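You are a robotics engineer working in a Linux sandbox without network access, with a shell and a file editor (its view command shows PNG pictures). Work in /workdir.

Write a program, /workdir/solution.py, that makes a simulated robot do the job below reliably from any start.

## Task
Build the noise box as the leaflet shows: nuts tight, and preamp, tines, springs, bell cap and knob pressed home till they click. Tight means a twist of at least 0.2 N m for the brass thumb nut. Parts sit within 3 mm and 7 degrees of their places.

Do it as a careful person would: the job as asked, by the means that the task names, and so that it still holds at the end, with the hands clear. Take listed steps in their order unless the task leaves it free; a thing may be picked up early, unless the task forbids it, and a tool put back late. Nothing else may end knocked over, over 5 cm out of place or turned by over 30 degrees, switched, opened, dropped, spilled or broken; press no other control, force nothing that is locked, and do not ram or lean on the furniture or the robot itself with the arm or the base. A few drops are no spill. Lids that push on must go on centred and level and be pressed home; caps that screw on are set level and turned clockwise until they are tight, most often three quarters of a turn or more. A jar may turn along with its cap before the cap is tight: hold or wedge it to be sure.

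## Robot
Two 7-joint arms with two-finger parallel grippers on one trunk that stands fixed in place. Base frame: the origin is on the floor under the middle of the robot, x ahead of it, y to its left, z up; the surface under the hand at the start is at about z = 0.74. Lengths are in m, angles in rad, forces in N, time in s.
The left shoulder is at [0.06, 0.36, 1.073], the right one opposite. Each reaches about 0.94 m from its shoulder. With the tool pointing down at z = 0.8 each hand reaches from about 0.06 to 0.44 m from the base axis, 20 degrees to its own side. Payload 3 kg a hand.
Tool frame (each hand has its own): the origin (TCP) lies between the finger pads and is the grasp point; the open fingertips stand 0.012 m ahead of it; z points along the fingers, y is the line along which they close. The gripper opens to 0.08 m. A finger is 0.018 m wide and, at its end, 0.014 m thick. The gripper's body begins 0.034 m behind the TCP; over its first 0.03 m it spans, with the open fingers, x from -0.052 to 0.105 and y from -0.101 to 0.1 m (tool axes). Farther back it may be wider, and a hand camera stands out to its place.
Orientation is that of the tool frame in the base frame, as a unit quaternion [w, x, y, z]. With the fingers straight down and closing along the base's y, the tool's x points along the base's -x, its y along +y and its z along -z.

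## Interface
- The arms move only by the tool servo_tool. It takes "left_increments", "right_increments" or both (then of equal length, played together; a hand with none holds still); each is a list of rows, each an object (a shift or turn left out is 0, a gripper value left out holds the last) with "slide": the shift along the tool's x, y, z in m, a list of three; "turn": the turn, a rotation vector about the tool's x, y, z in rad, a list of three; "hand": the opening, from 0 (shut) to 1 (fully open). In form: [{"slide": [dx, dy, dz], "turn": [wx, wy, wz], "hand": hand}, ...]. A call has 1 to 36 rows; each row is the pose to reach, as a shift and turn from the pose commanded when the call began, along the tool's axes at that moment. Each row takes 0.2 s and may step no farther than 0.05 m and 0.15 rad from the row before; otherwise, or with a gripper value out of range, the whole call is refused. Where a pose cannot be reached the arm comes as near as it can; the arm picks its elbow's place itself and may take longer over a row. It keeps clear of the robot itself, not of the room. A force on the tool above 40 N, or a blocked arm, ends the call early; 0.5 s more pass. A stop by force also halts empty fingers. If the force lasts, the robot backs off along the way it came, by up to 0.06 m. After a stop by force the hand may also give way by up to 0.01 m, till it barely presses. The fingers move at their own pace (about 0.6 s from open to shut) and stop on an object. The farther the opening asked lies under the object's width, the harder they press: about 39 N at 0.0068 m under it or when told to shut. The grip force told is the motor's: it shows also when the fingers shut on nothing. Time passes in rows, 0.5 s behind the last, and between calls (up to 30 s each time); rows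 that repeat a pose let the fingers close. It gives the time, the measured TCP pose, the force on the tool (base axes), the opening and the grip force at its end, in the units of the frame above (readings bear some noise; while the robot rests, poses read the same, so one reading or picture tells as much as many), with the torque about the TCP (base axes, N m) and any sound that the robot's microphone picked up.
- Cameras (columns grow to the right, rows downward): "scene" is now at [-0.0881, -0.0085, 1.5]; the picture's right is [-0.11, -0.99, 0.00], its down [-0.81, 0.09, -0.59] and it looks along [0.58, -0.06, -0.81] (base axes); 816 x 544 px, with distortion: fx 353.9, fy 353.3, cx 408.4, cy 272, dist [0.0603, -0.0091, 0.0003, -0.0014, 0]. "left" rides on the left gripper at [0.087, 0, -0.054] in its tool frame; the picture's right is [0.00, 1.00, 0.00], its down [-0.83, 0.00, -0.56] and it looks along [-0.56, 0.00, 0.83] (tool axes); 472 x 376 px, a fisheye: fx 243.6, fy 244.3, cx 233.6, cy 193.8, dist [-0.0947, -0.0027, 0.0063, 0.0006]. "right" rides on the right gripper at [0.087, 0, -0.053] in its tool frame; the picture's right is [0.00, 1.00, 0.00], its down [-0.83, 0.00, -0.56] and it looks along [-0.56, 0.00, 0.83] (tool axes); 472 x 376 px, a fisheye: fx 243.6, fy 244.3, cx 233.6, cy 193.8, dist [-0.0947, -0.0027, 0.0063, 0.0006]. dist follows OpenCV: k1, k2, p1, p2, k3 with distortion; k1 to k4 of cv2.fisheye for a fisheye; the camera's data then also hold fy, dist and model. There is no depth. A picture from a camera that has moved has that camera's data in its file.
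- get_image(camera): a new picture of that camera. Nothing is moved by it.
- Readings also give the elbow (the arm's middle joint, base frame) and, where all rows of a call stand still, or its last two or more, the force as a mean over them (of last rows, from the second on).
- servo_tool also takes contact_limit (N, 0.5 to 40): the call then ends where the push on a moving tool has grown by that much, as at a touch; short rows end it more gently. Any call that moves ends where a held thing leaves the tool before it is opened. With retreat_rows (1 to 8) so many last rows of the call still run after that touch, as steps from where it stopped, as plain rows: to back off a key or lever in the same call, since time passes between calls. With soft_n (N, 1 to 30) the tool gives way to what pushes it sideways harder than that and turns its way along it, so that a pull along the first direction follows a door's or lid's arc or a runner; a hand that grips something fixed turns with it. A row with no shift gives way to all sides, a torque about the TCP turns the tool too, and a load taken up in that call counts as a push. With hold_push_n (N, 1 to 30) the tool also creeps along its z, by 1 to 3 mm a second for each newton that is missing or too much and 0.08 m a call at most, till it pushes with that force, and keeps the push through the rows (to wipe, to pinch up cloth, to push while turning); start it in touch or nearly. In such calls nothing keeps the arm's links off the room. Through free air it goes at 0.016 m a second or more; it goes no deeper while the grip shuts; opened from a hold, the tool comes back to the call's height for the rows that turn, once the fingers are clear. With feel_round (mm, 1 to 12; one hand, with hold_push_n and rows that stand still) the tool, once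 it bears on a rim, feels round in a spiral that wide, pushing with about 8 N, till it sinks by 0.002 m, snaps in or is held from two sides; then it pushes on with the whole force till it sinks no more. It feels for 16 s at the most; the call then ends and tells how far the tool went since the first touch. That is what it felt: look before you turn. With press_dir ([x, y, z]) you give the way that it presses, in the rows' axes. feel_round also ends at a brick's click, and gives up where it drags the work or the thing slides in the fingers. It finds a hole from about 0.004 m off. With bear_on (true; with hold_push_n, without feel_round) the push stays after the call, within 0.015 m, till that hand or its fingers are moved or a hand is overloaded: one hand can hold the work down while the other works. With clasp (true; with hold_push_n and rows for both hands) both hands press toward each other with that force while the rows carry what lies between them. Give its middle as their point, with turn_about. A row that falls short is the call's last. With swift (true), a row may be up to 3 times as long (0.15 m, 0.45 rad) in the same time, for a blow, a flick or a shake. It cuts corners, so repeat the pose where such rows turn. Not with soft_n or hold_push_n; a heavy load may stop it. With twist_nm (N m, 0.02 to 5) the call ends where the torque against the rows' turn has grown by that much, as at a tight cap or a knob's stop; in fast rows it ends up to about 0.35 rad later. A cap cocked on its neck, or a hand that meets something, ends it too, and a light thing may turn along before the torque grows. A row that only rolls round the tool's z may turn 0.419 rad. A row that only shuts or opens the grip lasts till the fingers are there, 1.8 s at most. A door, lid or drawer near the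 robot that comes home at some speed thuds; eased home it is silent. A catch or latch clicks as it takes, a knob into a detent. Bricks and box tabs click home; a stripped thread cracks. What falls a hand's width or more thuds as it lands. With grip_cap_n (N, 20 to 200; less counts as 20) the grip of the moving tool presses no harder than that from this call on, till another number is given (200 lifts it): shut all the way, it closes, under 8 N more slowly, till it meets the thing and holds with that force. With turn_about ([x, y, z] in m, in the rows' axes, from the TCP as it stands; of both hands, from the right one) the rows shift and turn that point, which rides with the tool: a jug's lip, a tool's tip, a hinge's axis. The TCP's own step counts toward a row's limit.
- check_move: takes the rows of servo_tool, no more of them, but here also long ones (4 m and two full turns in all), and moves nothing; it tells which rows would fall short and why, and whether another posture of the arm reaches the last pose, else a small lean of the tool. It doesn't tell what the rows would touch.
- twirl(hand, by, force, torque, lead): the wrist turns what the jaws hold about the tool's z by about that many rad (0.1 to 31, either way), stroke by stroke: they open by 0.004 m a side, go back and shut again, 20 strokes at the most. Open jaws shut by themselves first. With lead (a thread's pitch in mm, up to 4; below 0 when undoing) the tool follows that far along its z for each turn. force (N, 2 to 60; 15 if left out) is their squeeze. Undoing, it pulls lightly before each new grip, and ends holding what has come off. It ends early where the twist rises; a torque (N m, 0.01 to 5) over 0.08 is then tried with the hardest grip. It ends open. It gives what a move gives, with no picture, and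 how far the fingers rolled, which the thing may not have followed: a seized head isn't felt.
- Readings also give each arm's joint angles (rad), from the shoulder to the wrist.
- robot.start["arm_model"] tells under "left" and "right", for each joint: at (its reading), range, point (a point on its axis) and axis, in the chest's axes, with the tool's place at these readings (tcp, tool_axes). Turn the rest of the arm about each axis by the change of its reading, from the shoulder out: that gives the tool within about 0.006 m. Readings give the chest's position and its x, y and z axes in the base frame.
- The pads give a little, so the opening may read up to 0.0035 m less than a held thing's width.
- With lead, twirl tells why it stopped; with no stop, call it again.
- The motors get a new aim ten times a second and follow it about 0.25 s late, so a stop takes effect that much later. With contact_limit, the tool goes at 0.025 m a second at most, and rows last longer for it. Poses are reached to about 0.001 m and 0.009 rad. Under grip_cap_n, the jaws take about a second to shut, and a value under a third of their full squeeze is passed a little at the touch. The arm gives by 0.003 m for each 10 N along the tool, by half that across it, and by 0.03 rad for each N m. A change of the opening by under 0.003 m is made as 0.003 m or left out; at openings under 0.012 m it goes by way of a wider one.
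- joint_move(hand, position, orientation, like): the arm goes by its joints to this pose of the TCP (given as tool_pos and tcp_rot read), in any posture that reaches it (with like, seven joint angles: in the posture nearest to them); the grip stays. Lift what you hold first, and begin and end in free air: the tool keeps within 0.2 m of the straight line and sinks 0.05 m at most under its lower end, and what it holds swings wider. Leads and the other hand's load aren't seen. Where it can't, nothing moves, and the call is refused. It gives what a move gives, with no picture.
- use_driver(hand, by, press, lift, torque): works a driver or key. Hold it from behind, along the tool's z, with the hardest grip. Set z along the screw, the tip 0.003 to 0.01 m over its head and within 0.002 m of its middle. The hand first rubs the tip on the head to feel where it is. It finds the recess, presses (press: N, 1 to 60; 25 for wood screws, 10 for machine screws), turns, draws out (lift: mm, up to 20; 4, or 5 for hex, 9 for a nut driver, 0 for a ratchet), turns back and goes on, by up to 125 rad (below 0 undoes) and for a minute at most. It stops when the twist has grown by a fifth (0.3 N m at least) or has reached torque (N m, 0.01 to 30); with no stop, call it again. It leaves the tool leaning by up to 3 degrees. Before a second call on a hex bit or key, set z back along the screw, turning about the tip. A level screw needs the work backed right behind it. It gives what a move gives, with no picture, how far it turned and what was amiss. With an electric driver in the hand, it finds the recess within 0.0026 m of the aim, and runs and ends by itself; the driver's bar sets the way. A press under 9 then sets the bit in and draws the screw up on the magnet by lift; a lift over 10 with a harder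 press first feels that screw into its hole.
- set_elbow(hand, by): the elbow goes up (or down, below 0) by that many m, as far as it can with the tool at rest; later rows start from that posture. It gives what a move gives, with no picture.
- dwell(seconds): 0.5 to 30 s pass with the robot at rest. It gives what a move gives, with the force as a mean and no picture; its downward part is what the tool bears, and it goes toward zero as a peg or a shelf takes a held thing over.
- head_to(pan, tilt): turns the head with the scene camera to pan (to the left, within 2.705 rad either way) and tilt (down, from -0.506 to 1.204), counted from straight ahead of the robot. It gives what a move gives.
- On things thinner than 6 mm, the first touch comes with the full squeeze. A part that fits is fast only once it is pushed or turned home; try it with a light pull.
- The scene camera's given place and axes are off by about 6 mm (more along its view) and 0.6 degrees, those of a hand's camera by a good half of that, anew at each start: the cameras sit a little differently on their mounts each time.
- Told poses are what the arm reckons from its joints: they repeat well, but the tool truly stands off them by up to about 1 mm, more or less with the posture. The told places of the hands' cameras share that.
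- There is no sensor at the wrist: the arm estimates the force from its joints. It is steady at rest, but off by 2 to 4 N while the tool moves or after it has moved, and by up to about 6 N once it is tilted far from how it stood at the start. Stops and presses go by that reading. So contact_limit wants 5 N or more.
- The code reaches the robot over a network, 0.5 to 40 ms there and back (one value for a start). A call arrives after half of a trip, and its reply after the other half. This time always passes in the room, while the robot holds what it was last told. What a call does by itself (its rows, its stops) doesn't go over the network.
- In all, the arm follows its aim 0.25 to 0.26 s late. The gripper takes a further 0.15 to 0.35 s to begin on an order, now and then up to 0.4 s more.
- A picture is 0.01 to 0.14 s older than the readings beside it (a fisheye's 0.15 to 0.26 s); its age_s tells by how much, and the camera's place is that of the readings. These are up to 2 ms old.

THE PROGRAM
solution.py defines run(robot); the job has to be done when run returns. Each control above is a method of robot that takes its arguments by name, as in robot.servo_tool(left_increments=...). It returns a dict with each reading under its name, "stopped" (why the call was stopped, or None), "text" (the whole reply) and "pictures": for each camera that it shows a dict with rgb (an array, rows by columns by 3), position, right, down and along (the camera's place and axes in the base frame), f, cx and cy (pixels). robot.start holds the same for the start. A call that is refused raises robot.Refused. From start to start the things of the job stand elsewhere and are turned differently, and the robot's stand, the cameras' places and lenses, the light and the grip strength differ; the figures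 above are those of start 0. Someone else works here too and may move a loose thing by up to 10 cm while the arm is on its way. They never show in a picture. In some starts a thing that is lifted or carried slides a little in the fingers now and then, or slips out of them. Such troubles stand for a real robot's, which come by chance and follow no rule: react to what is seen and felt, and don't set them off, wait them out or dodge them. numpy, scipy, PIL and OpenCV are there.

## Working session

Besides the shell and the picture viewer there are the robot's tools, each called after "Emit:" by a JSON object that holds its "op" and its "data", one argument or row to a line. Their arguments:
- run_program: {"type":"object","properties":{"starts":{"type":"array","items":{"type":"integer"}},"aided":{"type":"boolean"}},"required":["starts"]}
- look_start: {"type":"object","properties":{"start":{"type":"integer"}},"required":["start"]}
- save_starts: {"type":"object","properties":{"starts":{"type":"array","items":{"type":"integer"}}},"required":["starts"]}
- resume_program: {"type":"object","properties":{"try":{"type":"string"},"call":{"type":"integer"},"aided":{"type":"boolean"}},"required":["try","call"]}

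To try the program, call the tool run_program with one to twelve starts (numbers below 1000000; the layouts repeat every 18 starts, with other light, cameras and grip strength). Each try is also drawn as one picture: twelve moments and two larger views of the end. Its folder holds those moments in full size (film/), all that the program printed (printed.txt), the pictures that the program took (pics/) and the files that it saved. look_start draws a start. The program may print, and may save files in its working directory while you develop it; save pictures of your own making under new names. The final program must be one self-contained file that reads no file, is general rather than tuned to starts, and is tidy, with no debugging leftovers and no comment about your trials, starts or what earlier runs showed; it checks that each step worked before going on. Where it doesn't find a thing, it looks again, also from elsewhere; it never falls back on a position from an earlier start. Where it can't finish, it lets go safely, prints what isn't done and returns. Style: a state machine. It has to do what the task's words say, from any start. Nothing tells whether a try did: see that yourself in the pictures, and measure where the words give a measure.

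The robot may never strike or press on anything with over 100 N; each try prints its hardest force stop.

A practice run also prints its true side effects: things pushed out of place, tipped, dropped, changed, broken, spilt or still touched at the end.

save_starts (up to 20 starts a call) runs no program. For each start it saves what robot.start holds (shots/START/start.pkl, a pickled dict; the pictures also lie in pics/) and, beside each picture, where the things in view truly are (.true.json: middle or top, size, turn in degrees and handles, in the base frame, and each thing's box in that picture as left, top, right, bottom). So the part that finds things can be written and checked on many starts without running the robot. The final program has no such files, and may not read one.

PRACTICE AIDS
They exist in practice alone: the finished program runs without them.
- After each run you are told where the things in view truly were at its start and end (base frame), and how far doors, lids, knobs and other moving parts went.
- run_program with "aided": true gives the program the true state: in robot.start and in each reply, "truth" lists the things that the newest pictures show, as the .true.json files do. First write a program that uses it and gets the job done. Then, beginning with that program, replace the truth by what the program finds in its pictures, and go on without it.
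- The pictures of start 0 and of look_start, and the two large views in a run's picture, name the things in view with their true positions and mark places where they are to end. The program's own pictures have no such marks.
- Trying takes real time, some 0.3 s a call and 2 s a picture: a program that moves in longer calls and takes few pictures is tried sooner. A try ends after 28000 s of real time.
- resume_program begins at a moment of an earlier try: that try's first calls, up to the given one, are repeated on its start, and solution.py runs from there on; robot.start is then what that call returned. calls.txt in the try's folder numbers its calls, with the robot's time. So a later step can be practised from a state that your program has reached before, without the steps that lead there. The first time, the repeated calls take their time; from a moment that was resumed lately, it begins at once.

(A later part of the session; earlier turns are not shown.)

```bash
cd /workdir; cat dev/src/80_build.py
```

```text
# -------------------------------------------------------------------------------- state machine

@dataclass
class Job:
    """One part to fit: where it sits on its host, in millimetres, and how it goes on.

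    It first meets the host entry over its seat, and is in its hole once it is lower than inside.
    """

    kind: Kind
    host: Kind
    seat: tuple
    entry: float
    inside: float
    clicks: bool = False


THREAD = 6.0
JOBS = [Job(BATTERY, CASE, (*BATTERY_FRAME, FLOOR), 5, 2.5),
        Job(PREAMP, CASE, (*PREAMP_FRAME, FLOOR), 5, 4, clicks=True),
        Job(PUCK, CASE, (*PUCK_FRAME, FLOOR), 5, 2.5),
        Job(BOARD, CASE, (0, 0, DECK), 22, 19),
        *[Job(NUT, CASE, (*STUDS[k], DECK + THREAD), 11, 7) for k in (0, 3, 2, 1)],
        *[Job(SPRING, BOARD, (*peg, 2), 9.5, 7, clicks=True) for peg in PEGS],
        *[Job(tine, BOARD, (*hole, 3.5), 14.5, 11, clicks=True) for tine, hole in zip(TINE, HOLES)],
        Job(BELL, BOARD, (*POST, 10), 13, 9),
        Job(KNOB, BOARD, (*SHAFT, 1), 10, 7.5, clicks=True),
        Job(CAP, BOARD, (*POST, 28), 9, 6.5, clicks=True)]


class State(Enum):
    SURVEY = auto()
    FIND_BOX = auto()
    CHOOSE = auto()
    SEARCH = auto()
    LOCATE = auto()
    PICK = auto()
    CARRY = auto()
    SET_DOWN = auto()
    ALIGN = auto()
    INSERT = auto()
    VERIFY = auto()
    TIGHTEN = auto()
    RECOVER = auto()
    FINISH = auto()
    DONE = auto()


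class Builder:
    """The state machine. Each state is the method of its name, which returns the next state."""

    PATIENCE, TIME_LIMIT = 14, 3600
    STATIONS = [(-0.42, -0.11), (-0.42, 0.09), (-0.21, 0.09), (-0.21, -0.11), (0.0, -0.11),
                (0.0, 0.09), (0.21, 0.09), (0.42, 0.09), (0.42, -0.11), (0.21, -0.11)]

    def __init__(self, robot):
        self.robot = robot
        self.arms = left, right = Arm(robot, "left"), Arm(robot, "right")
        left.other, right.other = right, left
        self.arm, self.world, self.jobs = left, None, list(JOBS)
        self.part = self.origin = self.held = self.width = None
        self.surveyed, self.box_lost, self.setbacks, self.misses = False, False, 0, 0
        self.last_seen, self.shunned, self.mirages = None, [], []

    def run(self):
        state = State.SURVEY
        while state is not State.DONE:
            try:
                state = getattr(self, state.name.lower())()
            except (Trouble, self.robot.Refused) as trouble:
                print(f"{self.job.kind.name}, {state.name.lower()}: {trouble}")
                state, self.setbacks = State.RECOVER, self.setbacks + 1
            late = max(arm.clock for arm in self.arms) > self.TIME_LIMIT
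            if (self.setbacks > self.PATIENCE or late) and state is not State.DONE:
                state = State.FINISH

    @property
    def job(self):
        return self.jobs[0]

    @property
    def seat(self):
        host = next(body for body in self.world.assembly if body.kind is self.job.host)
        return host.pose @ shift(MM * np.array(self.job.seat))

    @property
    def height_left(self):
        """How far the held part is over its seat."""
        return (self.arm.tool @ self.held)[2, 3] - self.seat[2, 3]

    def visit(self, tools, costs, arms=None):
        """Takes a picture from the best of some tool poses, or returns None if none is in reach."""
        terrain = self.world.terrain()
        options = [(*arm.best_posture(tools, costs, terrain), arm) for arm in arms or self.arms]
        cost, _, q, arm = min(options, key=lambda option: option[0])
        if cost == np.inf:
            return None
        self.arm = arm
        arm.travel(q, terrain)
        return arm.look()

    def look_down(self, x, y, arms=None, height=0.28):
        return self.visit(*overhead(place(self.world.mat @ shift([x, y, height])), self.world.terrain()), arms)

    def track(self, view, carried=()):
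        self.box_lost = self.world.track([view], carried) < 0.3
        if self.box_lost:
            raise Trouble("the box is not where it was")

    def look_closely(self, body, earlier=()):
        """Two more pictures of a body, from different sides."""
        views, terrain = list(earlier), self.world.terrain()
        for _ in range(2):
            views.append(self.visit(*viewpoints(body.centre, body.shape.radius, terrain, views)))
            if views[-1] is None:
                raise Trouble("no way to look at it")
        return views[-2:]

    # ---- finding things

    def survey(self):
        self.world, views = World(self.find_mat()), []
        for arm, stations in zip(self.arms, (self.STATIONS[:5], self.STATIONS[:4:-1])):
            seen = [view for view in (self.look_down(x, y, [arm]) for x, y in stations) if view]
            views += seen + self.calibrate_camera(arm, seen)
        self.world.explore(views)
        self.surveyed, self.setbacks = True, 0
        return State.CHOOSE

    def find_mat(self):
        picture = self.robot.start["pictures"]["scene"]
        for pan, tilt_down in ((0.0, 0.95), (-0.35, 0.95), (0.35, 0.95), (0.0, 0.7), (0.0, 1.15)):
            level = along(Z, TABLE + MAT_THICKNESS)
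            mat = Chart([View(picture, Mount())], level, (0.1, 1.0), (-0.9, 0.7)).mat()
            if mat is not None:
                return mat
            self.robot.head_to(pan=pan, tilt=tilt_down)
            picture = self.robot.get_image(camera="scene")["pictures"]["scene"]
        raise Trouble("the mat is not in sight")

    def calibrate_camera(self, arm, seen):
        """Looks at the case with the hand turned various ways, to learn how the camera sits."""
        case = self.world.case
        self.world.find_box(best_views(place(self.world.mat), seen, [], 2))
        views, over = best_views(case.centre, seen, [], 1), shift(place(case.pose) + 0.165 * Z)
        for yaw, pitch in ((0, 0), (0.7, 0), (1.5, 0), (-0.7, 0), (-1.5, 0), (0, 0.45), (0, -0.25)):
            tools = along(X, 0.12 * pitch) @ over @ tool_down(np.array([yaw]), pitch)
            views.append(self.visit(tools, np.zeros(1), [arm]))
        views = [view for view in views if view]
        for guess in (case.pose, case.pose @ CASE.twin):
            case.pose, arm.mount.offset = guess, np.zeros(6)
            if len(views) > 4 and calibrate(case, views) > 0.55:
                return views[1:2]
        raise Trouble(f"the {arm.side} camera does not agree with itself")

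    def find_box(self):
        """Looks for the box from above after it has been lost from sight."""
        arms = self.arms if self.held is None else [self.arm]
        views = [view for view in (self.look_down(x, 0.0, arms, 0.36) for x in (-0.1, 0.1)) if view]
        if views:
            self.world.find_box(views)
            self.box_lost = self.world.track(views) < 0.3
        if self.box_lost:
            raise Trouble("the box is not in sight")
        return State.RECOVER

    def choose(self):
        """Picks out the part for the next job: one that lies level and has given no trouble."""
        if not self.jobs:
            return State.FINISH
        parts = [body for body in self.world.loose if body.kind is self.job.kind]
        if not parts:
            return State.SEARCH
        self.part = min(parts, key=lambda body: self.shunned.count(body) + tilt(body.pose) / 2)
        return State.LOCATE

    def search(self):
        """Looks all over the bench for a part, beginning where it was last seen."""
        world, kind, views = self.world, self.job.kind, []
        stations = self.STATIONS + DICE.uniform(-0.04, 0.04, (len(self.STATIONS), 2))
        if self.last_seen is not None:
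            last = apply(inverse(world.mat), self.last_seen[None])[0, :2]
            stations = [last + [0.03, 0], last - [0.05, 0.04], *stations[np.argsort(gap(stations, last))]]
        for x, y in stations:
            view = self.look_down(x, y)
            if view is not None:
                views.append(view)
                world.track([view])
            if len(views) > 1:
                world.find([kind], views[-4:], world.ground(), self.mirages + world.lookalikes())
            if any(body.kind is kind for body in world.loose):
                return State.CHOOSE
        self.mirages, self.setbacks = [], self.setbacks + 3
        raise Trouble("it is nowhere in sight")

    def locate(self):
        """Measures the part from close by, and checks that its neighbours are where they were."""
        world, part, views = self.world, self.part, []
        self.last_seen = part.centre
        for _ in range(2):
            views += self.look_closely(part, views)
            others = [body for body in world.bodies if body is not part]
            finder = Finder(part.kind, world.ground(), views, others)
            found, merit = finder.locate(place(part.pose @ along(Z, part.kind.height * MM)), [part.pose])
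            if not 0.9 < merit < 1.4:
                break
        if merit < PLAUSIBLE:
            world.loose.remove(part)
            self.mirages.append(part)
            world.find([part.kind], views, world.ground(), self.mirages + world.lookalikes())
            raise Trouble("it is not where it was")
        part.pose = found.pose
        world.review(part, views)
        return State.PICK

    # ---- handling things

    def pick(self):
        world, part = self.world, self.part
        self.shunned.append(part)
        grasp = plan_grasp(part, self.seat, self.arms, world)
        if grasp is None:
            raise Trouble("no way to take it")
        arm = self.arm = grasp.arm
        terrain, held = world.terrain(), inverse(grasp.tool) @ part.pose
        if part.kind is BOARD and self.hover_over_seat(held, grasp.width):  # the board will hide the case
            self.track(arm.look())
        self.hover(grasp.tool, grasp.q, terrain, opening=grasp.width + FINGER_GAP)
        level = tilt(part.pose) < DEG
        spread = leeway([1.5, 1.5, 0.15 if level else 0.4], [0.05, 0.05, 0.01 if part.kind.round else 1] if level else 1.5)
        seen = Body(part.shape, part.pose)
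        if refine(seen, [arm.look()], spread, shift(part.centre), world.bodies_but(part), (4, 3, 2, 1.5)) < 0.3:
            raise Trouble("it has moved")
        part.pose = seen.pose
        tool = part.pose @ inverse(held)
        arm.go(along(Z, 0.03) @ tool)
        arm.go(tool, step=5 * MM, contact_limit=9)
        arm.grip(0.0, grip_cap_n=200)
        if not -4.5 * MM < arm.opening - grasp.width < 2 * MM or arm.opening < 2 * MM:
            arm.grip(grasp.width + FINGER_GAP)
            raise Trouble("the fingers missed it")
        self.take(held, grasp.width)
        arm.rise(0.03, step=0.01)
        self.check_hold()
        if part.kind is BOARD:
            world.clutter.append(world.footprint(part))
        self.setbacks += grasp.relay
        return State.SET_DOWN if grasp.relay else State.CARRY

    def hover(self, tool, q, terrain, height=HOVER, opening=None):
        """Brings the tool over a pose that a posture near q reaches."""
        goal = along(Z, height) @ tool
        self.arm.travel(self.arm.kinematics.solve(goal[None], q[None], False, 10)[0][0], terrain)
        if opening is not None:
            self.arm.grip(opening)

    def take(self, held, width):
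        self.world.loose.remove(self.part)
        self.origin, self.held, self.width, self.misses = self.part.pose, held, width, 0
        self.arm.load, self.arm.clicked = apply(held, self.part.shape.tips), False

    def let_go(self):
        """Opens the fingers and draws them clear; the part counts as loose where it was left."""
        self.part.pose = self.arm.tool @ self.held
        self.arm.grip(self.width + FINGER_GAP - 2 * MM)
        self.held, self.arm.load = None, self.arm.load[:0]
        self.world.loose.append(self.part)
        self.arm.rise(HOVER, step=0.012)

    def check_hold(self):
        self.last_seen = place(self.arm.tool)
        if self.arm.opening < max(self.width - 6 * MM, 2 * MM):
            self.held, self.arm.load = None, self.arm.load[:0]
            raise Trouble("it slipped out of the fingers")

    def hover_over_seat(self, held, width):
        """Brings the hand to where a part so held would hang over its seat; tells if it can get there."""
        terrain, tools = self.world.terrain(), spun(self.job.kind, self.seat, 10) @ inverse(held)
        costs = terrain.crowding(tools, width, width + FINGER_GAP - 2 * MM)
        cost, tool, q = self.arm.best_posture(tools, costs, terrain, HOVER)
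        if cost < np.inf:
            self.hover(tool, q, terrain, (self.job.entry + 12) * MM)
        return cost < np.inf

    def carry(self):
        self.check_hold()
        return State.ALIGN if self.hover_over_seat(self.held, self.width) else State.SET_DOWN

    def set_down(self):
        """Puts the part on an open patch, or back on its battens or into its rack."""
        self.check_hold()
        kind, terrain = self.job.kind, self.world.terrain()
        if kind.raised[1]:
            tools = self.origin[None] @ inverse(self.held)
            cost, tool, q = self.arm.best_posture(tools, np.zeros(1), terrain, HOVER)
        else:
            cost, tool, q = plan_set_down(kind, self.held, self.width, self.arm, self.world)
        if cost == np.inf:
            raise Trouble("no place to set it down")
        self.hover(tool, q, terrain, 0.025)
        self.check_hold()
        self.arm.lower(0.027)
        self.let_go()
        return State.LOCATE

    # ---- fitting things

    def sight(self, touching=False):
        """Measures the host, and the part in the fingers, in one picture."""
        arm, view = self.arm, self.arm.look()
        self.check_hold()
        self.part.pose = arm.tool @ self.held
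        if self.job.kind is not BOARD:
            self.track(view, [self.part])
        fit_in_hand(self.part, view, touching)
        self.held = inverse(arm.tool) @ self.part.pose

    def tool_over_seat(self, height):
        seat = self.seat
        if self.job.kind.round:
            seat = seat @ turn(Z, heading(inverse(seat) @ self.arm.tool @ self.held))
        return along(Z, height * MM) @ seat @ inverse(self.held)

    def align(self):
        for _ in range(3):
            self.sight()
            off = gap(place(self.arm.tool @ self.held)[:2], place(self.seat)[:2])
            if off < 1.5 * MM and tilt(self.arm.tool @ self.held) < 2 * DEG:
                break
            self.arm.go(self.tool_over_seat(self.job.entry + 12), step=0.01)
        return State.INSERT

    def insert(self):
        arm, job = self.arm, self.job
        for step in (4 * MM, 2 * MM):
            arm.go(self.tool_over_seat(job.entry + 3), step=step)
        arm.lower(self.height_left + 3 * MM)
        if self.height_left > job.inside * MM and self.misses % 2 and job.kind is not BELL:
            arm.press(10, feel_round=2.5)
        if self.height_left < job.inside * MM:
            for force in (22, 30, 30) if job.clicks else (14,):
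                if not arm.clicked and (job.clicks or self.height_left > 1.5 * MM):
                    arm.press(force)
        self.check_hold()
        if arm.clicked if job.clicks else self.height_left < 2.5 * MM:
            self.let_go()
            return State.VERIFY
        self.misses += 1
        touching = self.height_left > job.inside * MM
        if touching:
            self.held = inverse(arm.tool) @ along(Z, job.entry * MM - self.height_left) @ arm.tool @ self.held
            self.sight(touching=True)
        arm.rise((job.entry + 3) * MM - self.height_left, step=3 * MM)
        if self.misses < 4:
            if not touching:
                self.sight()
            return State.INSERT
        raise Trouble("it does not go in")

    def verify(self):
        """Checks that the part sits in its place now that it is let go."""
        if not self.arm.clicked and not self.sits(0.0):
            raise Trouble("it does not sit in its place")
        self.part.pose = self.seat
        self.world.loose.remove(self.part)
        self.world.fitted.append(self.part)
        return State.TIGHTEN if self.job.kind is NUT else self.next_job()

    def sits(self, depth):
        """Whether pictures show the part on its seat, or by depth under it."""
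        views = [self.arm.look()]
        for _ in range(2):
            self.world.track(views)
            seat = self.seat @ along(Z, -depth)
            body = Body(self.part.shape, seat)
            share = refine(body, views, leeway([0.7, 0.7, 3], [2, 2, 1]), others=self.world.bodies_but(self.part))
            off = inverse(seat) @ body.pose
            if share > 0.4 and gap(place(off), 0) < 2.2 * MM and tilt(off) < 5 * DEG:
                return True
            views = self.look_closely(body)
        return False

    def tighten(self):
        arm, tool, q, sweep = plan_sweep(self.part, self.arms, self.world)
        self.arm, loose = arm, 0.035
        self.hover(tool, q, self.world.terrain(), opening=loose)
        self.track(arm.look())
        arm.go(pose(tool[:3, :3], place(self.seat) + (16 - THREAD) * MM * Z), step=5 * MM, contact_limit=9)
        start, tight = arm.rolled, False
        for _ in range(math.ceil(THREAD * math.tau / sweep * 1.4)):
            arm.roll(sweep, 0.0, twist_nm=0.25, grip_cap_n=20)
            if arm.opening < 0.02:
                raise Trouble("the fingers missed the nut")
            if arm.stopped:
                arm.roll(min(start + 0.3 - arm.rolled, 0), loose)
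                arm.read(self.robot.twirl(hand=arm.side, by=0.6, lead=1.0, torque=0.35))
                tight = "rose to the torque" in arm.stopped
            if tight:
                break
            arm.roll(start - arm.rolled, loose)
        arm.rise(HOVER, step=0.012)
        if not tight or not self.sits(THREAD * MM):
            raise Trouble("the nut is not tight")
        self.part.pose = self.seat @ along(Z, -THREAD * MM)
        return self.next_job()

    def next_job(self):
        self.jobs.pop(0)
        self.part = self.last_seen = None
        self.setbacks, self.shunned, self.mirages = 0, [], []
        return State.CHOOSE

    # ---- getting out of trouble

    def recover(self):
        if self.held is not None:
            self.check_hold()
        elif self.arm.opening < 0.03:
            self.arm.grip(self.arm.opening + FINGER_GAP)
        if self.arm.tool[2, 3] < TABLE + 0.2:
            self.arm.back_out()
        if not self.surveyed:
            return State.SURVEY
        if self.box_lost:
            return State.FIND_BOX
        if self.held is not None:
            return State.SET_DOWN if self.misses >= 4 and self.job.kind.tipping > 0 else State.CARRY
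        return State.TIGHTEN if self.part in self.world.fitted else State.CHOOSE

    def finish(self):
        """Puts down what is still held, takes the hands clear and tells what is not done."""
        steps = [self.set_down] * (self.held is not None)
        steps += [lambda arm=arm: arm.park(self.world.terrain()) for arm in self.arms if self.world]
        for step in steps:
            try:
                step()
            except (Trouble, self.robot.Refused) as trouble:
                print(f"finishing: {trouble}")
        print("Not done: " + ", ".join(job.kind.name for job in self.jobs) if self.jobs else "The noise box is built.")
        return State.DONE


def run(robot):
    Builder(robot).run()
```

```bash
cd /workdir; cat dev/src/00_head.py dev/src/60_arm.py dev/src/70_plan.py
```

```text
"""Builds the noise box of the leaflet with two arms and their hand cameras.

Parts are found by colour, measured by fitting their outlines to pictures, and fitted one after
the other by a state machine (Builder). Lengths are in metres, except that shapes are given in
millimetres. Poses are 4 x 4 matrices; most functions take whole stacks of them.
"""
import copy
import functools
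import itertools
import math
from dataclasses import dataclass
from enum import Enum, auto

import cv2
import numpy as np
from scipy.spatial.transform import Rotation

MM = 1e-3
DEG = math.pi / 180
X, Y, Z = np.eye(3)
DOWN = np.diag([-1.0, 1.0, -1.0, 1.0])
DICE = np.random.default_rng(0)


class Trouble(Exception):
    """A step did not go as planned."""


# ------------------------------------------------------------------------------------- geometry

def dot(a, b):
    return np.einsum("...k,...k->...", a, b)


def unit(v):
    return v / np.maximum(gap(v, 0), 1e-12)[..., None]


def rotation(v):
    v = np.asarray(v, float)
    return Rotation.from_rotvec(v.reshape(-1, 3)).as_matrix().reshape(v.shape + (3,))


def rotation_vector(R):
    return Rotation.from_matrix(R).as_rotvec()


def nearest_rotation(M):
    u, _, vt = np.linalg.svd(M)
    return u @ vt


def pose(R, p):
    R, p = np.asarray(R, float), np.asarray(p, float)
    T = np.zeros(np.broadcast_shapes(R.shape[:-2], p.shape[:-1]) + (4, 4))
    T[..., :3, :3], T[..., :3, 3], T[..., 3, 3] = R, p, 1
    return T


def shift(p):
    return pose(np.eye(3), p)


def along(axis, distance):
    return shift(np.multiply.outer(distance, axis))


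def turn(axis, angle):
    return pose(rotation(np.multiply.outer(angle, axis)), np.zeros(3))


def displacement(x):
    return pose(rotation(x[..., 3:]), x[..., :3])


def inverse(T):
    return np.linalg.inv(T)


def apply(T, points):
    return points @ T[..., :3, :3].swapaxes(-1, -2) + T[..., None, :3, 3]


def place(T):
    return T[..., :3, 3]


def tilt(T):
    """The angle between a pose's z axis and the vertical."""
    return np.arccos(np.clip(T[..., 2, 2], -1, 1))


def heading(T):
    return np.arctan2(T[..., 1, 0], T[..., 0, 0])


def gap(a, b):
    apart = np.asarray(a) - b
    return np.sqrt(dot(apart, apart))


def grid(*values):
    """Every combination of the values, as one flat array for each."""
    return [g.ravel() for g in np.meshgrid(*values, indexing="ij")]


def span(low, high, step):
    return np.linspace(low, high, max(2, math.ceil(abs(high - low) / step) + 1))


def tool_down(yaw, pitch=0.0):
    """Fingers down, turned by yaw, and leaning by pitch so that the camera rises."""
    return turn(Z, yaw) @ turn(Y, pitch) @ DOWN



# ----------------------------------------------------------------------------------------- arms

class Arm:
    """One arm: its readings, its camera, and moves that keep clear of the terrain."""

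    OPEN, STIFFNESS = 0.08, 2900.0

    def __init__(self, robot, side):
        self.robot, self.side, self.mount = robot, side, Mount()
        self.kinematics = Kinematics(robot.start, side)
        self.outward, self.refused = 1 if side == "left" else -1, []
        self.parking = np.array([0.4 * self.outward, -0.75, 0, 2.2, 0, 1.2, self.kinematics.rest[6]])
        self.other, self.load, self.clicked = None, np.zeros((0, 3)), False
        self.read(robot.start)
        self.last_free = self.q

    def read(self, reply):
        w, x, y, z = reply[f"{self.side}_tcp_rot"]
        self.tool = pose(Rotation.from_quat([x, y, z, w]).as_matrix(), reply[f"{self.side}_tool_pos"])
        self.q = np.array(reply[f"{self.side}_joint angles"])
        self.force = np.array(reply[f"{self.side}_contact_force"])
        self.opening, self.clock = reply[f"{self.side}_opening"], reply["clock"]
        self.stopped = reply.get("stopped") or ""
        self.clicked |= any(sound in str(reply.get("heard")) for sound in ("snap", "click"))
        self.short = any("out of reach" in key for key in reply)

    def look(self):
        self.read(self.robot.dwell(seconds=0.5))
        picture = self.robot.get_image(camera=self.side)["pictures"][self.side]
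        return View(picture, self.mount, self.tool, self.opening)

    def play(self, rows, **options):
        self.read(self.robot.servo_tool(**{f"{self.side}_increments": rows}, **options))

    def slide(self, goal, step=0.04, opening=None, **options):
        """Moves the tool in a straight line; tells whether it got there without a stop."""
        change = inverse(self.tool) @ goal
        slide, twist = place(change), rotation_vector(change[:3, :3])
        count = min(36, max(1, math.ceil(max(gap(slide, 0) / step, gap(twist, 0) / 0.14))))
        hand = {} if opening is None else {"hand": min(1.0, opening / self.OPEN)}
        self.play([{"slide": (slide * k / count).tolist(), "turn": (twist * k / count).tolist(), **hand}
                   for k in range(1, count + 1)], **options)
        return not self.stopped and not self.short

    def go(self, goal, **options):
        if not self.slide(goal, **options) and (self.stopped or gap(place(self.tool), place(goal)) > 0.005):
            raise Trouble(self.stopped or f"the {self.side} arm falls short")

    def rise(self, height, **options):
        self.go(along(Z, height) @ self.tool, **options)

    def lower(self, height):
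        """Sinks slowly by a height or till it touches."""
        if not self.slide(along(Z, -height) @ self.tool, 2 * MM, contact_limit=7) and "as was asked" not in self.stopped:
            raise Trouble(self.stopped or f"the {self.side} arm falls short")

    def press(self, force, **options):
        """Pushes straight down, and takes the push off again."""
        self.play([{"slide": [0, 0, 0]}] * 6, hold_push_n=force, press_dir=(-self.tool[2, :3]).tolist(), **options)
        if self.force[2] > 5:
            self.slide(along(Z, self.force[2] / self.STIFFNESS) @ self.tool, 5 * MM)

    @property
    def rolled(self):
        return self.kinematics.roll_sense * self.q[6]

    def roll(self, angle, opening, **options):
        """Sets the fingers, then turns the hand about its axis."""
        count = math.ceil(abs(angle) / 0.41)
        turns = [{"turn": [0, 0, angle * (k + 1) / count]} for k in range(count)]
        self.play([{"hand": opening / self.OPEN}] + turns, **options)
        if self.short:
            raise Trouble(f"the {self.side} hand cannot turn that far")

    def grip(self, opening, **options):
        self.play([{"hand": min(1.0, opening / self.OPEN)}], **options)

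    def swing(self, q):
        """Goes to a posture by the joints."""
        goal = self.kinematics.forward(q[None])[0][0]
        x, y, z, w = Rotation.from_matrix(goal[:3, :3]).as_quat().tolist()
        try:
            self.read(self.robot.joint_move(hand=self.side, position=place(goal).tolist(),
                                            orientation=[w, x, y, z], like=q.tolist()))
        except self.robot.Refused:
            self.refused.append(q)
            raise
        if self.stopped:
            raise Trouble(self.stopped)
        self.last_free = self.q

    def back_out(self):
        """Gets the hand up from wherever it is stuck."""
        if not self.slide(along(Z, 0.05) @ self.tool, 0.01) and "blocked" in self.stopped:
            self.swing(self.last_free)

    @property
    def parked(self):
        return np.abs(self.q - self.parking)[:6].max() < 0.35

    def room(self, q, terrain, other):
        """The least gap between the arm's links and the robot or the terrain."""
        balls = self.kinematics.balls(q)
        room = self.kinematics.room(balls, self.other.kinematics.balls(other[None]))
        return np.minimum(room, terrain.under_balls(balls[:, 6:11]).min(1))

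    def postures(self, goals, terrain, lift=0.0):
        """The best posture for each goal that also allows a lift, and its cost."""
        kinematics, count = self.kinematics, len(goals)
        seeds = np.vstack([kinematics.seeds(goals, swivel) for swivel in (0.0, 0.8, -0.8)])
        goals = np.tile(goals, (3, 1, 1))
        q, reached = kinematics.solve(goals, seeds)
        high, lifted = kinematics.solve(along(Z, lift) @ goals, q, False, 5)
        room = np.minimum(*(self.room(k, terrain, self.other.parking) for k in (q, high)))
        cost = np.maximum(kinematics.strain(q)[0], kinematics.strain(high)[0])
        cost += 20 * np.maximum(0.03 - room, 0) + 0.04 * np.abs(q - self.q).max(1)
        cost += 2.5 * np.maximum(-self.outward * goals[:, 1, 3] - 0.15, 0)
        cost += sum(1.5 * (np.abs(q - refused)[:, :6].max(1) < 0.4) for refused in self.refused)
        cost = np.where(reached & lifted & (room > 0), cost, np.inf).reshape(3, count)
        return q.reshape(3, count, 7)[cost.argmin(0), np.arange(count)], cost.min(0) + 0.1 * (not self.other.parked)

    def best_posture(self, goals, costs, terrain, lift=0.0):
        """The cheapest of the goals to reach: its cost, the goal and the posture."""
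        keep = np.argsort(costs)[:60]
        q, strain = self.postures(goals[keep], terrain, lift)
        best = np.argmin(costs[keep] + strain)
        return costs[keep][best] + strain[best], goals[keep][best], q[best]

    def way_is_clear(self, postures, terrain, margin):
        path = np.vstack([np.linspace(a, b, 4 + int(np.abs(b - a).max() / 0.06))
                          for a, b in zip(postures, postures[1:])])
        points = apply(self.kinematics.forward(path)[0], np.vstack([HAND_HULL, self.load]))
        room = self.room(path, terrain, self.other.q)
        return terrain.above(points, margin).min() > 0.7 * margin * MM and room.min() > min(room[0], 0) - 0.01

    def raised(self, q):
        """Heights by which the tool can rise from a posture, with the postures there."""
        heights = np.array([0, 0.03, 0.06, 0.1, 0.14, 0.2])
        goals = along(Z, heights) @ self.kinematics.forward(q[None])[0]
        high, reached = self.kinematics.solve(goals, np.tile(q, (len(heights), 1)), False, 10)
        return [(0.0, q)] + list(zip(heights[1:][reached[1:]], high[1:][reached[1:]]))

    def route(self, q, terrain):
        """The lowest clear way to a posture: the rise at first, postures to pass, and the descent."""
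        high = self.kinematics.rest - [0, 0.45, 0, 0.1, 0, -0.1, 0]
        ways = itertools.product(self.raised(self.q), ([], [high], [self.parking]), self.raised(q))
        ways = sorted(ways, key=lambda way: way[0][0] + way[2][0] + 0.25 * len(way[1]))
        for margin, ((rise, first), stations, (descent, last)) in itertools.product((24, 14), ways):
            if self.way_is_clear([first, *stations, last], terrain, margin):
                return rise, [*stations, last], descent
        raise Trouble(f"the {self.side} arm finds no way")

    def travel(self, q, terrain, goal=None):
        """Brings the arm to a posture by a way that is clear, and the tool to the goal under it."""
        if q is not self.parking:
            self.other.park(terrain)
        rise, postures, descent = self.route(q, terrain)
        if rise:
            self.rise(rise)
        for posture in postures:
            self.swing(posture)
        if descent or goal is not None:
            self.go(along(Z, -descent) @ self.tool if goal is None else goal)

    def park(self, terrain):
        if not self.parked:
            self.travel(self.parking, terrain)


# ------------------------------------------------------------------------------------- planning

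HOVER, FINGER_GAP = 0.05, 0.011


@dataclass
class Grips:
    """Ways to hold a part that differ only by a shift: tool poses in its frame, and their costs."""

    kind: Kind
    tools: np.ndarray
    costs: np.ndarray
    width: float

    def set_down_costs(self):
        return np.array([set_down_pitch(self.kind, held)[1] for held in inverse(self.tools)])


@dataclass
class Grasp:
    """How an arm is to take a part; relay if it has to be set down and taken again."""

    cost: float
    arm: Arm
    tool: np.ndarray
    q: np.ndarray
    width: float
    relay: bool


@functools.cache
def grips_of(kind):
    families = []
    for hold in kind.holds:
        height, aside = grid(span(hold.low - 8, hold.high + 8, 2), [0, -3.5, 3.5, -6.5, 6.5, -9, 9])
        line = MM * np.outer(np.arange(hold.low + 0.5, hold.high), Z)
        hand = PALM + finger_solids((hold.width + 5) * MM, (hold.width + 5) * MM)
        near = kind.shape.hull[np.abs(kind.shape.hull[:, 0]) < 0.07]
        for frame, pitch in itertools.product(hold.frames, range(-hold.sway, min(hold.sway + 1, 180), 10)):
            tools = shift(MM * np.stack([aside, 0 * aside, height], 1)) @ tool_down(0.0, pitch * DEG)
            x, _, z = np.moveaxis(apply(inverse(tools), line), -1, 0) / MM
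            on_pad = (np.abs(x) < 8) & (z > -7) & (z < 11.5)
            length = on_pad.sum(1)
            costs = (0.07 * (min(len(line), 16) - length).clip(0) + 0.02 * np.abs(aside)
                     + 0.03 * np.abs((x * on_pad).sum(1)) / length.clip(1) + 0.003 * np.abs(z.mean(1) - 3))
            tools, costs = frame @ tools[length >= 6], costs[length >= 6]
            points = apply(inverse(tools), near)
            clear = np.max([solid.depth(points).max(1) for solid in hand], 0) < -2 * MM
            if clear.any():
                families.append(Grips(kind, tools[clear], costs[clear], hold.width * MM))
    return families


def spun(kind, T, step=15):
    """Poses that are as good as the given one."""
    return T @ turn(Z, np.arange(0, 360, step) * DEG) if kind.round else T[None]


def lean_cost(tools):
    return 0.35 * ((math.pi - tilt(tools)) / (30 * DEG)) ** 2


def set_down_pitch(kind, held):
    """The pitch of the tool at which a held part is best let go on flat ground, and its cost."""
    pitches = np.arange(-55, 56, 2.5) * DEG
    tools = tool_down(0.0, pitches)
    floor = apply(tools @ held, kind.shape.tips)[..., 2].min(1)
    fingers = apply(tools, MM * np.array([[-9, 0, 12], [9, 0, 12]]))[..., 2].min(1)
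    clear = np.minimum(fingers - 2.5 * MM, (tools[:, 2, :3] @ PALM_POINTS.T).min(1) - 5 * MM) > floor
    lean = tilt(tools @ held) / DEG
    costs = np.select([lean <= kind.tipping, np.abs(lean - 92) < 20], [lean / 50, 6 + np.abs(lean - 90) / 40], 10 + lean / 50)
    costs = np.where(clear, costs + 0.5 * lean_cost(tools), np.inf)
    return pitches[costs.argmin()], costs.min()


def plan_grasp(part, seat, arms, world):
    """The best way to take a part so that it can go to its seat, or be set down on the way."""
    kind, terrain, start = part.kind, world.terrain(without=part), part.pose
    if kind.round:
        x, y, _ = (Z if tilt(start) > 3 * DEG else world.mat[:3, 0]) @ start[:3, :3]
        start = start @ turn(Z, math.atan2(y, x))
    detour, options = 2.2 if tilt(start) > 30 * DEG else 7.0, []
    for grips, step in itertools.product(grips_of(kind), (15, 3) if kind.round else (360,)):
        starts = spun(kind, start, step)
        starts = starts[tilt(starts @ grips.tools[0]) > 120 * DEG]
        if len(starts):
            bound = grips.costs.min() + lean_cost(starts @ grips.tools[0]).min() + 1.2 * (step == 3)
            direct = lean_cost(seat @ grips.tools[0])
            options += [(bound + direct + 3 * (direct > 0.4), grips, starts, False), (bound + detour, grips, starts, True)]
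    best = Grasp(18.0, None, None, None, 0.0, False)
    for bound, grips, starts, relay in sorted(options, key=lambda option: option[0]):
        if bound > best.cost - 0.25:
            break
        spare = best.cost - bound + grips.costs.min() - grips.costs
        if relay:
            afters = [grips.set_down_costs + detour] * len(arms)
            spare = spare - grips.set_down_costs
        takes = reach_costs(starts, grips, spare, arms, terrain)
        if not relay:
            spare = np.where(np.min([costs.min(1) for costs, _ in takes], 0) < np.inf, spare, 0)
            afters = [costs.min(1) + 3 * (lean_cost(seat @ grips.tools) > 0.4)
                      for costs, _ in reach_costs(spun(kind, seat, 20), grips, spare, arms, terrain)]
        for arm, (costs, q), after in zip(arms, takes, afters):
            costs = costs + (grips.costs + after)[:, None]
            grip, spin = np.unravel_index(costs.argmin(), costs.shape)
            if costs.min() < best.cost:
                best = Grasp(costs.min(), arm, starts[spin] @ grips.tools[grip], q[spin], grips.width, relay)
    return best if best.arm else None


def reach_costs(poses, grips, spare, arms, terrain):
    """For each arm, the cost of the grips with some to spare at every pose, and a posture for each pose."""
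    tools, costs = poses @ grips.tools[:, None], np.full((len(spare), len(poses)), np.inf)
    wanted = tools[spare > 0].reshape(-1, 4, 4)
    costs[spare > 0] = (terrain.crowding(wanted, grips.width, grips.width + FINGER_GAP)
                        + lean_cost(wanted)).reshape(-1, len(poses))
    free = np.flatnonzero(costs.min(0) < np.inf)
    results = []
    for arm in arms:
        q, strain = np.zeros((len(poses), 7)), np.full(len(poses), np.inf)
        if len(free):
            q[free], strain[free] = arm.postures(tools[costs[:, free].argmin(0), free], terrain, HOVER)
        results.append((costs + strain, q))
    return results


def plan_set_down(kind, held, width, arm, world):
    """A tool pose and posture that put a held part on an open patch of the mat."""
    terrain = world.terrain()
    x, y = grid(span(-0.34, 0.34, 0.03), span(-0.11, 0.11, 0.03))
    spots = apply(world.mat, np.stack([x, y, 0 * x], 1))
    costs = 0.7 * gap(spots, place(arm.tool)) + sum(
        penalty * (terrain.above(spots, margin) < -MM) for margin, penalty in ((24, 9), (40, 1), (56, 0.5), (80, 0.3)))
    spots, costs = spots[np.argsort(costs)[:40]], np.sort(costs)[:40]
    tools = tool_down(np.arange(12) * 30 * DEG, set_down_pitch(kind, held)[0])
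    tips = apply(tools @ held, kind.shape.tips)
    foot = tips.mean(1) * [1, 1, 0] + np.outer(tips[..., 2].min(1), Z)
    tools = (shift(spots[:, None] - foot) @ tools).reshape(-1, 4, 4)
    costs = np.repeat(costs, 12) + terrain.crowding(tools, width, width + FINGER_GAP)
    costs += 9 * (terrain.above(apply(tools @ held, kind.shape.tips), 10).min(1) < -MM)
    if tilt(tools[0] @ held) > 60 * DEG:
        costs += righting_costs(tools @ held @ shift(kind.shape.centre), width, (arm, arm.other), terrain)
    return arm.best_posture(tools, costs + DICE.random(len(costs)) / 10, terrain, HOVER)


def righting_costs(frames, width, arms, terrain):
    """How hard it will be to take a part that lies at each frame aslant, so as to stand it up."""
    tools = shift(place(frames) + 10 * MM * Z) @ tool_down(heading(frames @ turn(Y, -90 * DEG)), 50 * DEG)
    strain = np.min([arm.postures(tools, terrain, HOVER)[1] for arm in arms], 0)
    return np.minimum(terrain.crowding(tools, width, width + FINGER_GAP) + strain, 6)


def plan_sweep(nut, arms, world):
    """An arm, its tool pose and posture over a nut, and how far it can turn the nut in one stroke."""
    terrain, options = world.terrain(without=nut), []
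    tools = shift(place(nut.pose) * [1, 1, 0] + (world.case.pose[2, 3] + (DECK + 16) * MM) * Z)
    tools = tools @ tool_down(np.arange(12) * 30 * DEG)
    for arm in arms:
        cost, tool, q = arm.best_posture(tools, np.zeros(12), terrain, HOVER)
        sense = arm.kinematics.roll_sense
        wrist = np.arange(arm.kinematics.low[6] + 0.3, arm.kinematics.high[6] - 0.3, 0.1)[::sense]
        turned = tool @ turn(Z, sense * (wrist - q[6]))
        postures = np.hstack([np.tile(q[:6], (len(wrist), 1)), wrist[:, None]])
        clear = (terrain.crowding(turned, 0.025, 0.035) < 0.9) & (arm.room(postures, terrain, arm.other.parking) > 0)
        for is_clear, run in itertools.groupby(range(len(wrist)), clear.__getitem__):
            run = list(run)
            if is_clear and len(run) > 6 and cost < np.inf:
                sweep = min(abs(wrist[run[-1]] - wrist[run[0]]), 4.9)
                options.append((cost + 2 / sweep, arm, turned[run[0]], postures[run[0]], sweep))
    if not options:
        raise Trouble("no room to turn the nut")
    return min(options, key=lambda option: option[0])[1:]


def viewpoints(target, radius, terrain, earlier):
    """Tool poses for a close look at a point from a side that earlier views lack, with costs."""
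    yaw, pitch, distance = grid(np.arange(12) * 30 * DEG, np.array([-20, 0, 18, 34]) * DEG, [0.16, 0.2, 0.26])
    sight = np.array([-0.5, 0, 0.866])
    tools = shift(target) @ tool_down(yaw, pitch) @ shift(-EYE - np.outer(distance + 0.6 * radius, sight))
    eyes = place(tools @ shift(EYE))
    costs = 4 * distance + 0.4 * np.abs(pitch - 5 * DEG) + 2.0 * ~terrain.in_sight(eyes, target, radius + 6 * MM)
    for view in earlier:
        apart = np.arccos(np.clip(unit(eyes - target) @ unit(place(view.pose) - target), -1, 1))
        costs += 1.5 * np.maximum(1 - apart / (50 * DEG), 0)
    return tools, np.where(terrain.above(apply(tools, HAND_HULL), 24).min(1) > 0.02, costs, np.inf)


def overhead(point, terrain):
    """Tool poses with the camera at a point and looking nearly straight down, with costs."""
    yaw, pitch, rise = grid(np.array([0, -20, 20, -45, 45, -90, 90, 180]) * DEG, np.array([15, 25, 34]) * DEG,
                            [0, 0.04, 0.08])
    tools = shift(point + np.outer(rise, Z)) @ tool_down(yaw, pitch) @ shift(-EYE)
    costs = 0.2 * np.abs(np.sin(yaw / 2)) + np.abs(pitch - 25 * DEG) + 8 * rise
    return tools, np.where(terrain.above(apply(tools, HAND_HULL), 24).min(1) > 0.02, costs, np.inf)
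```

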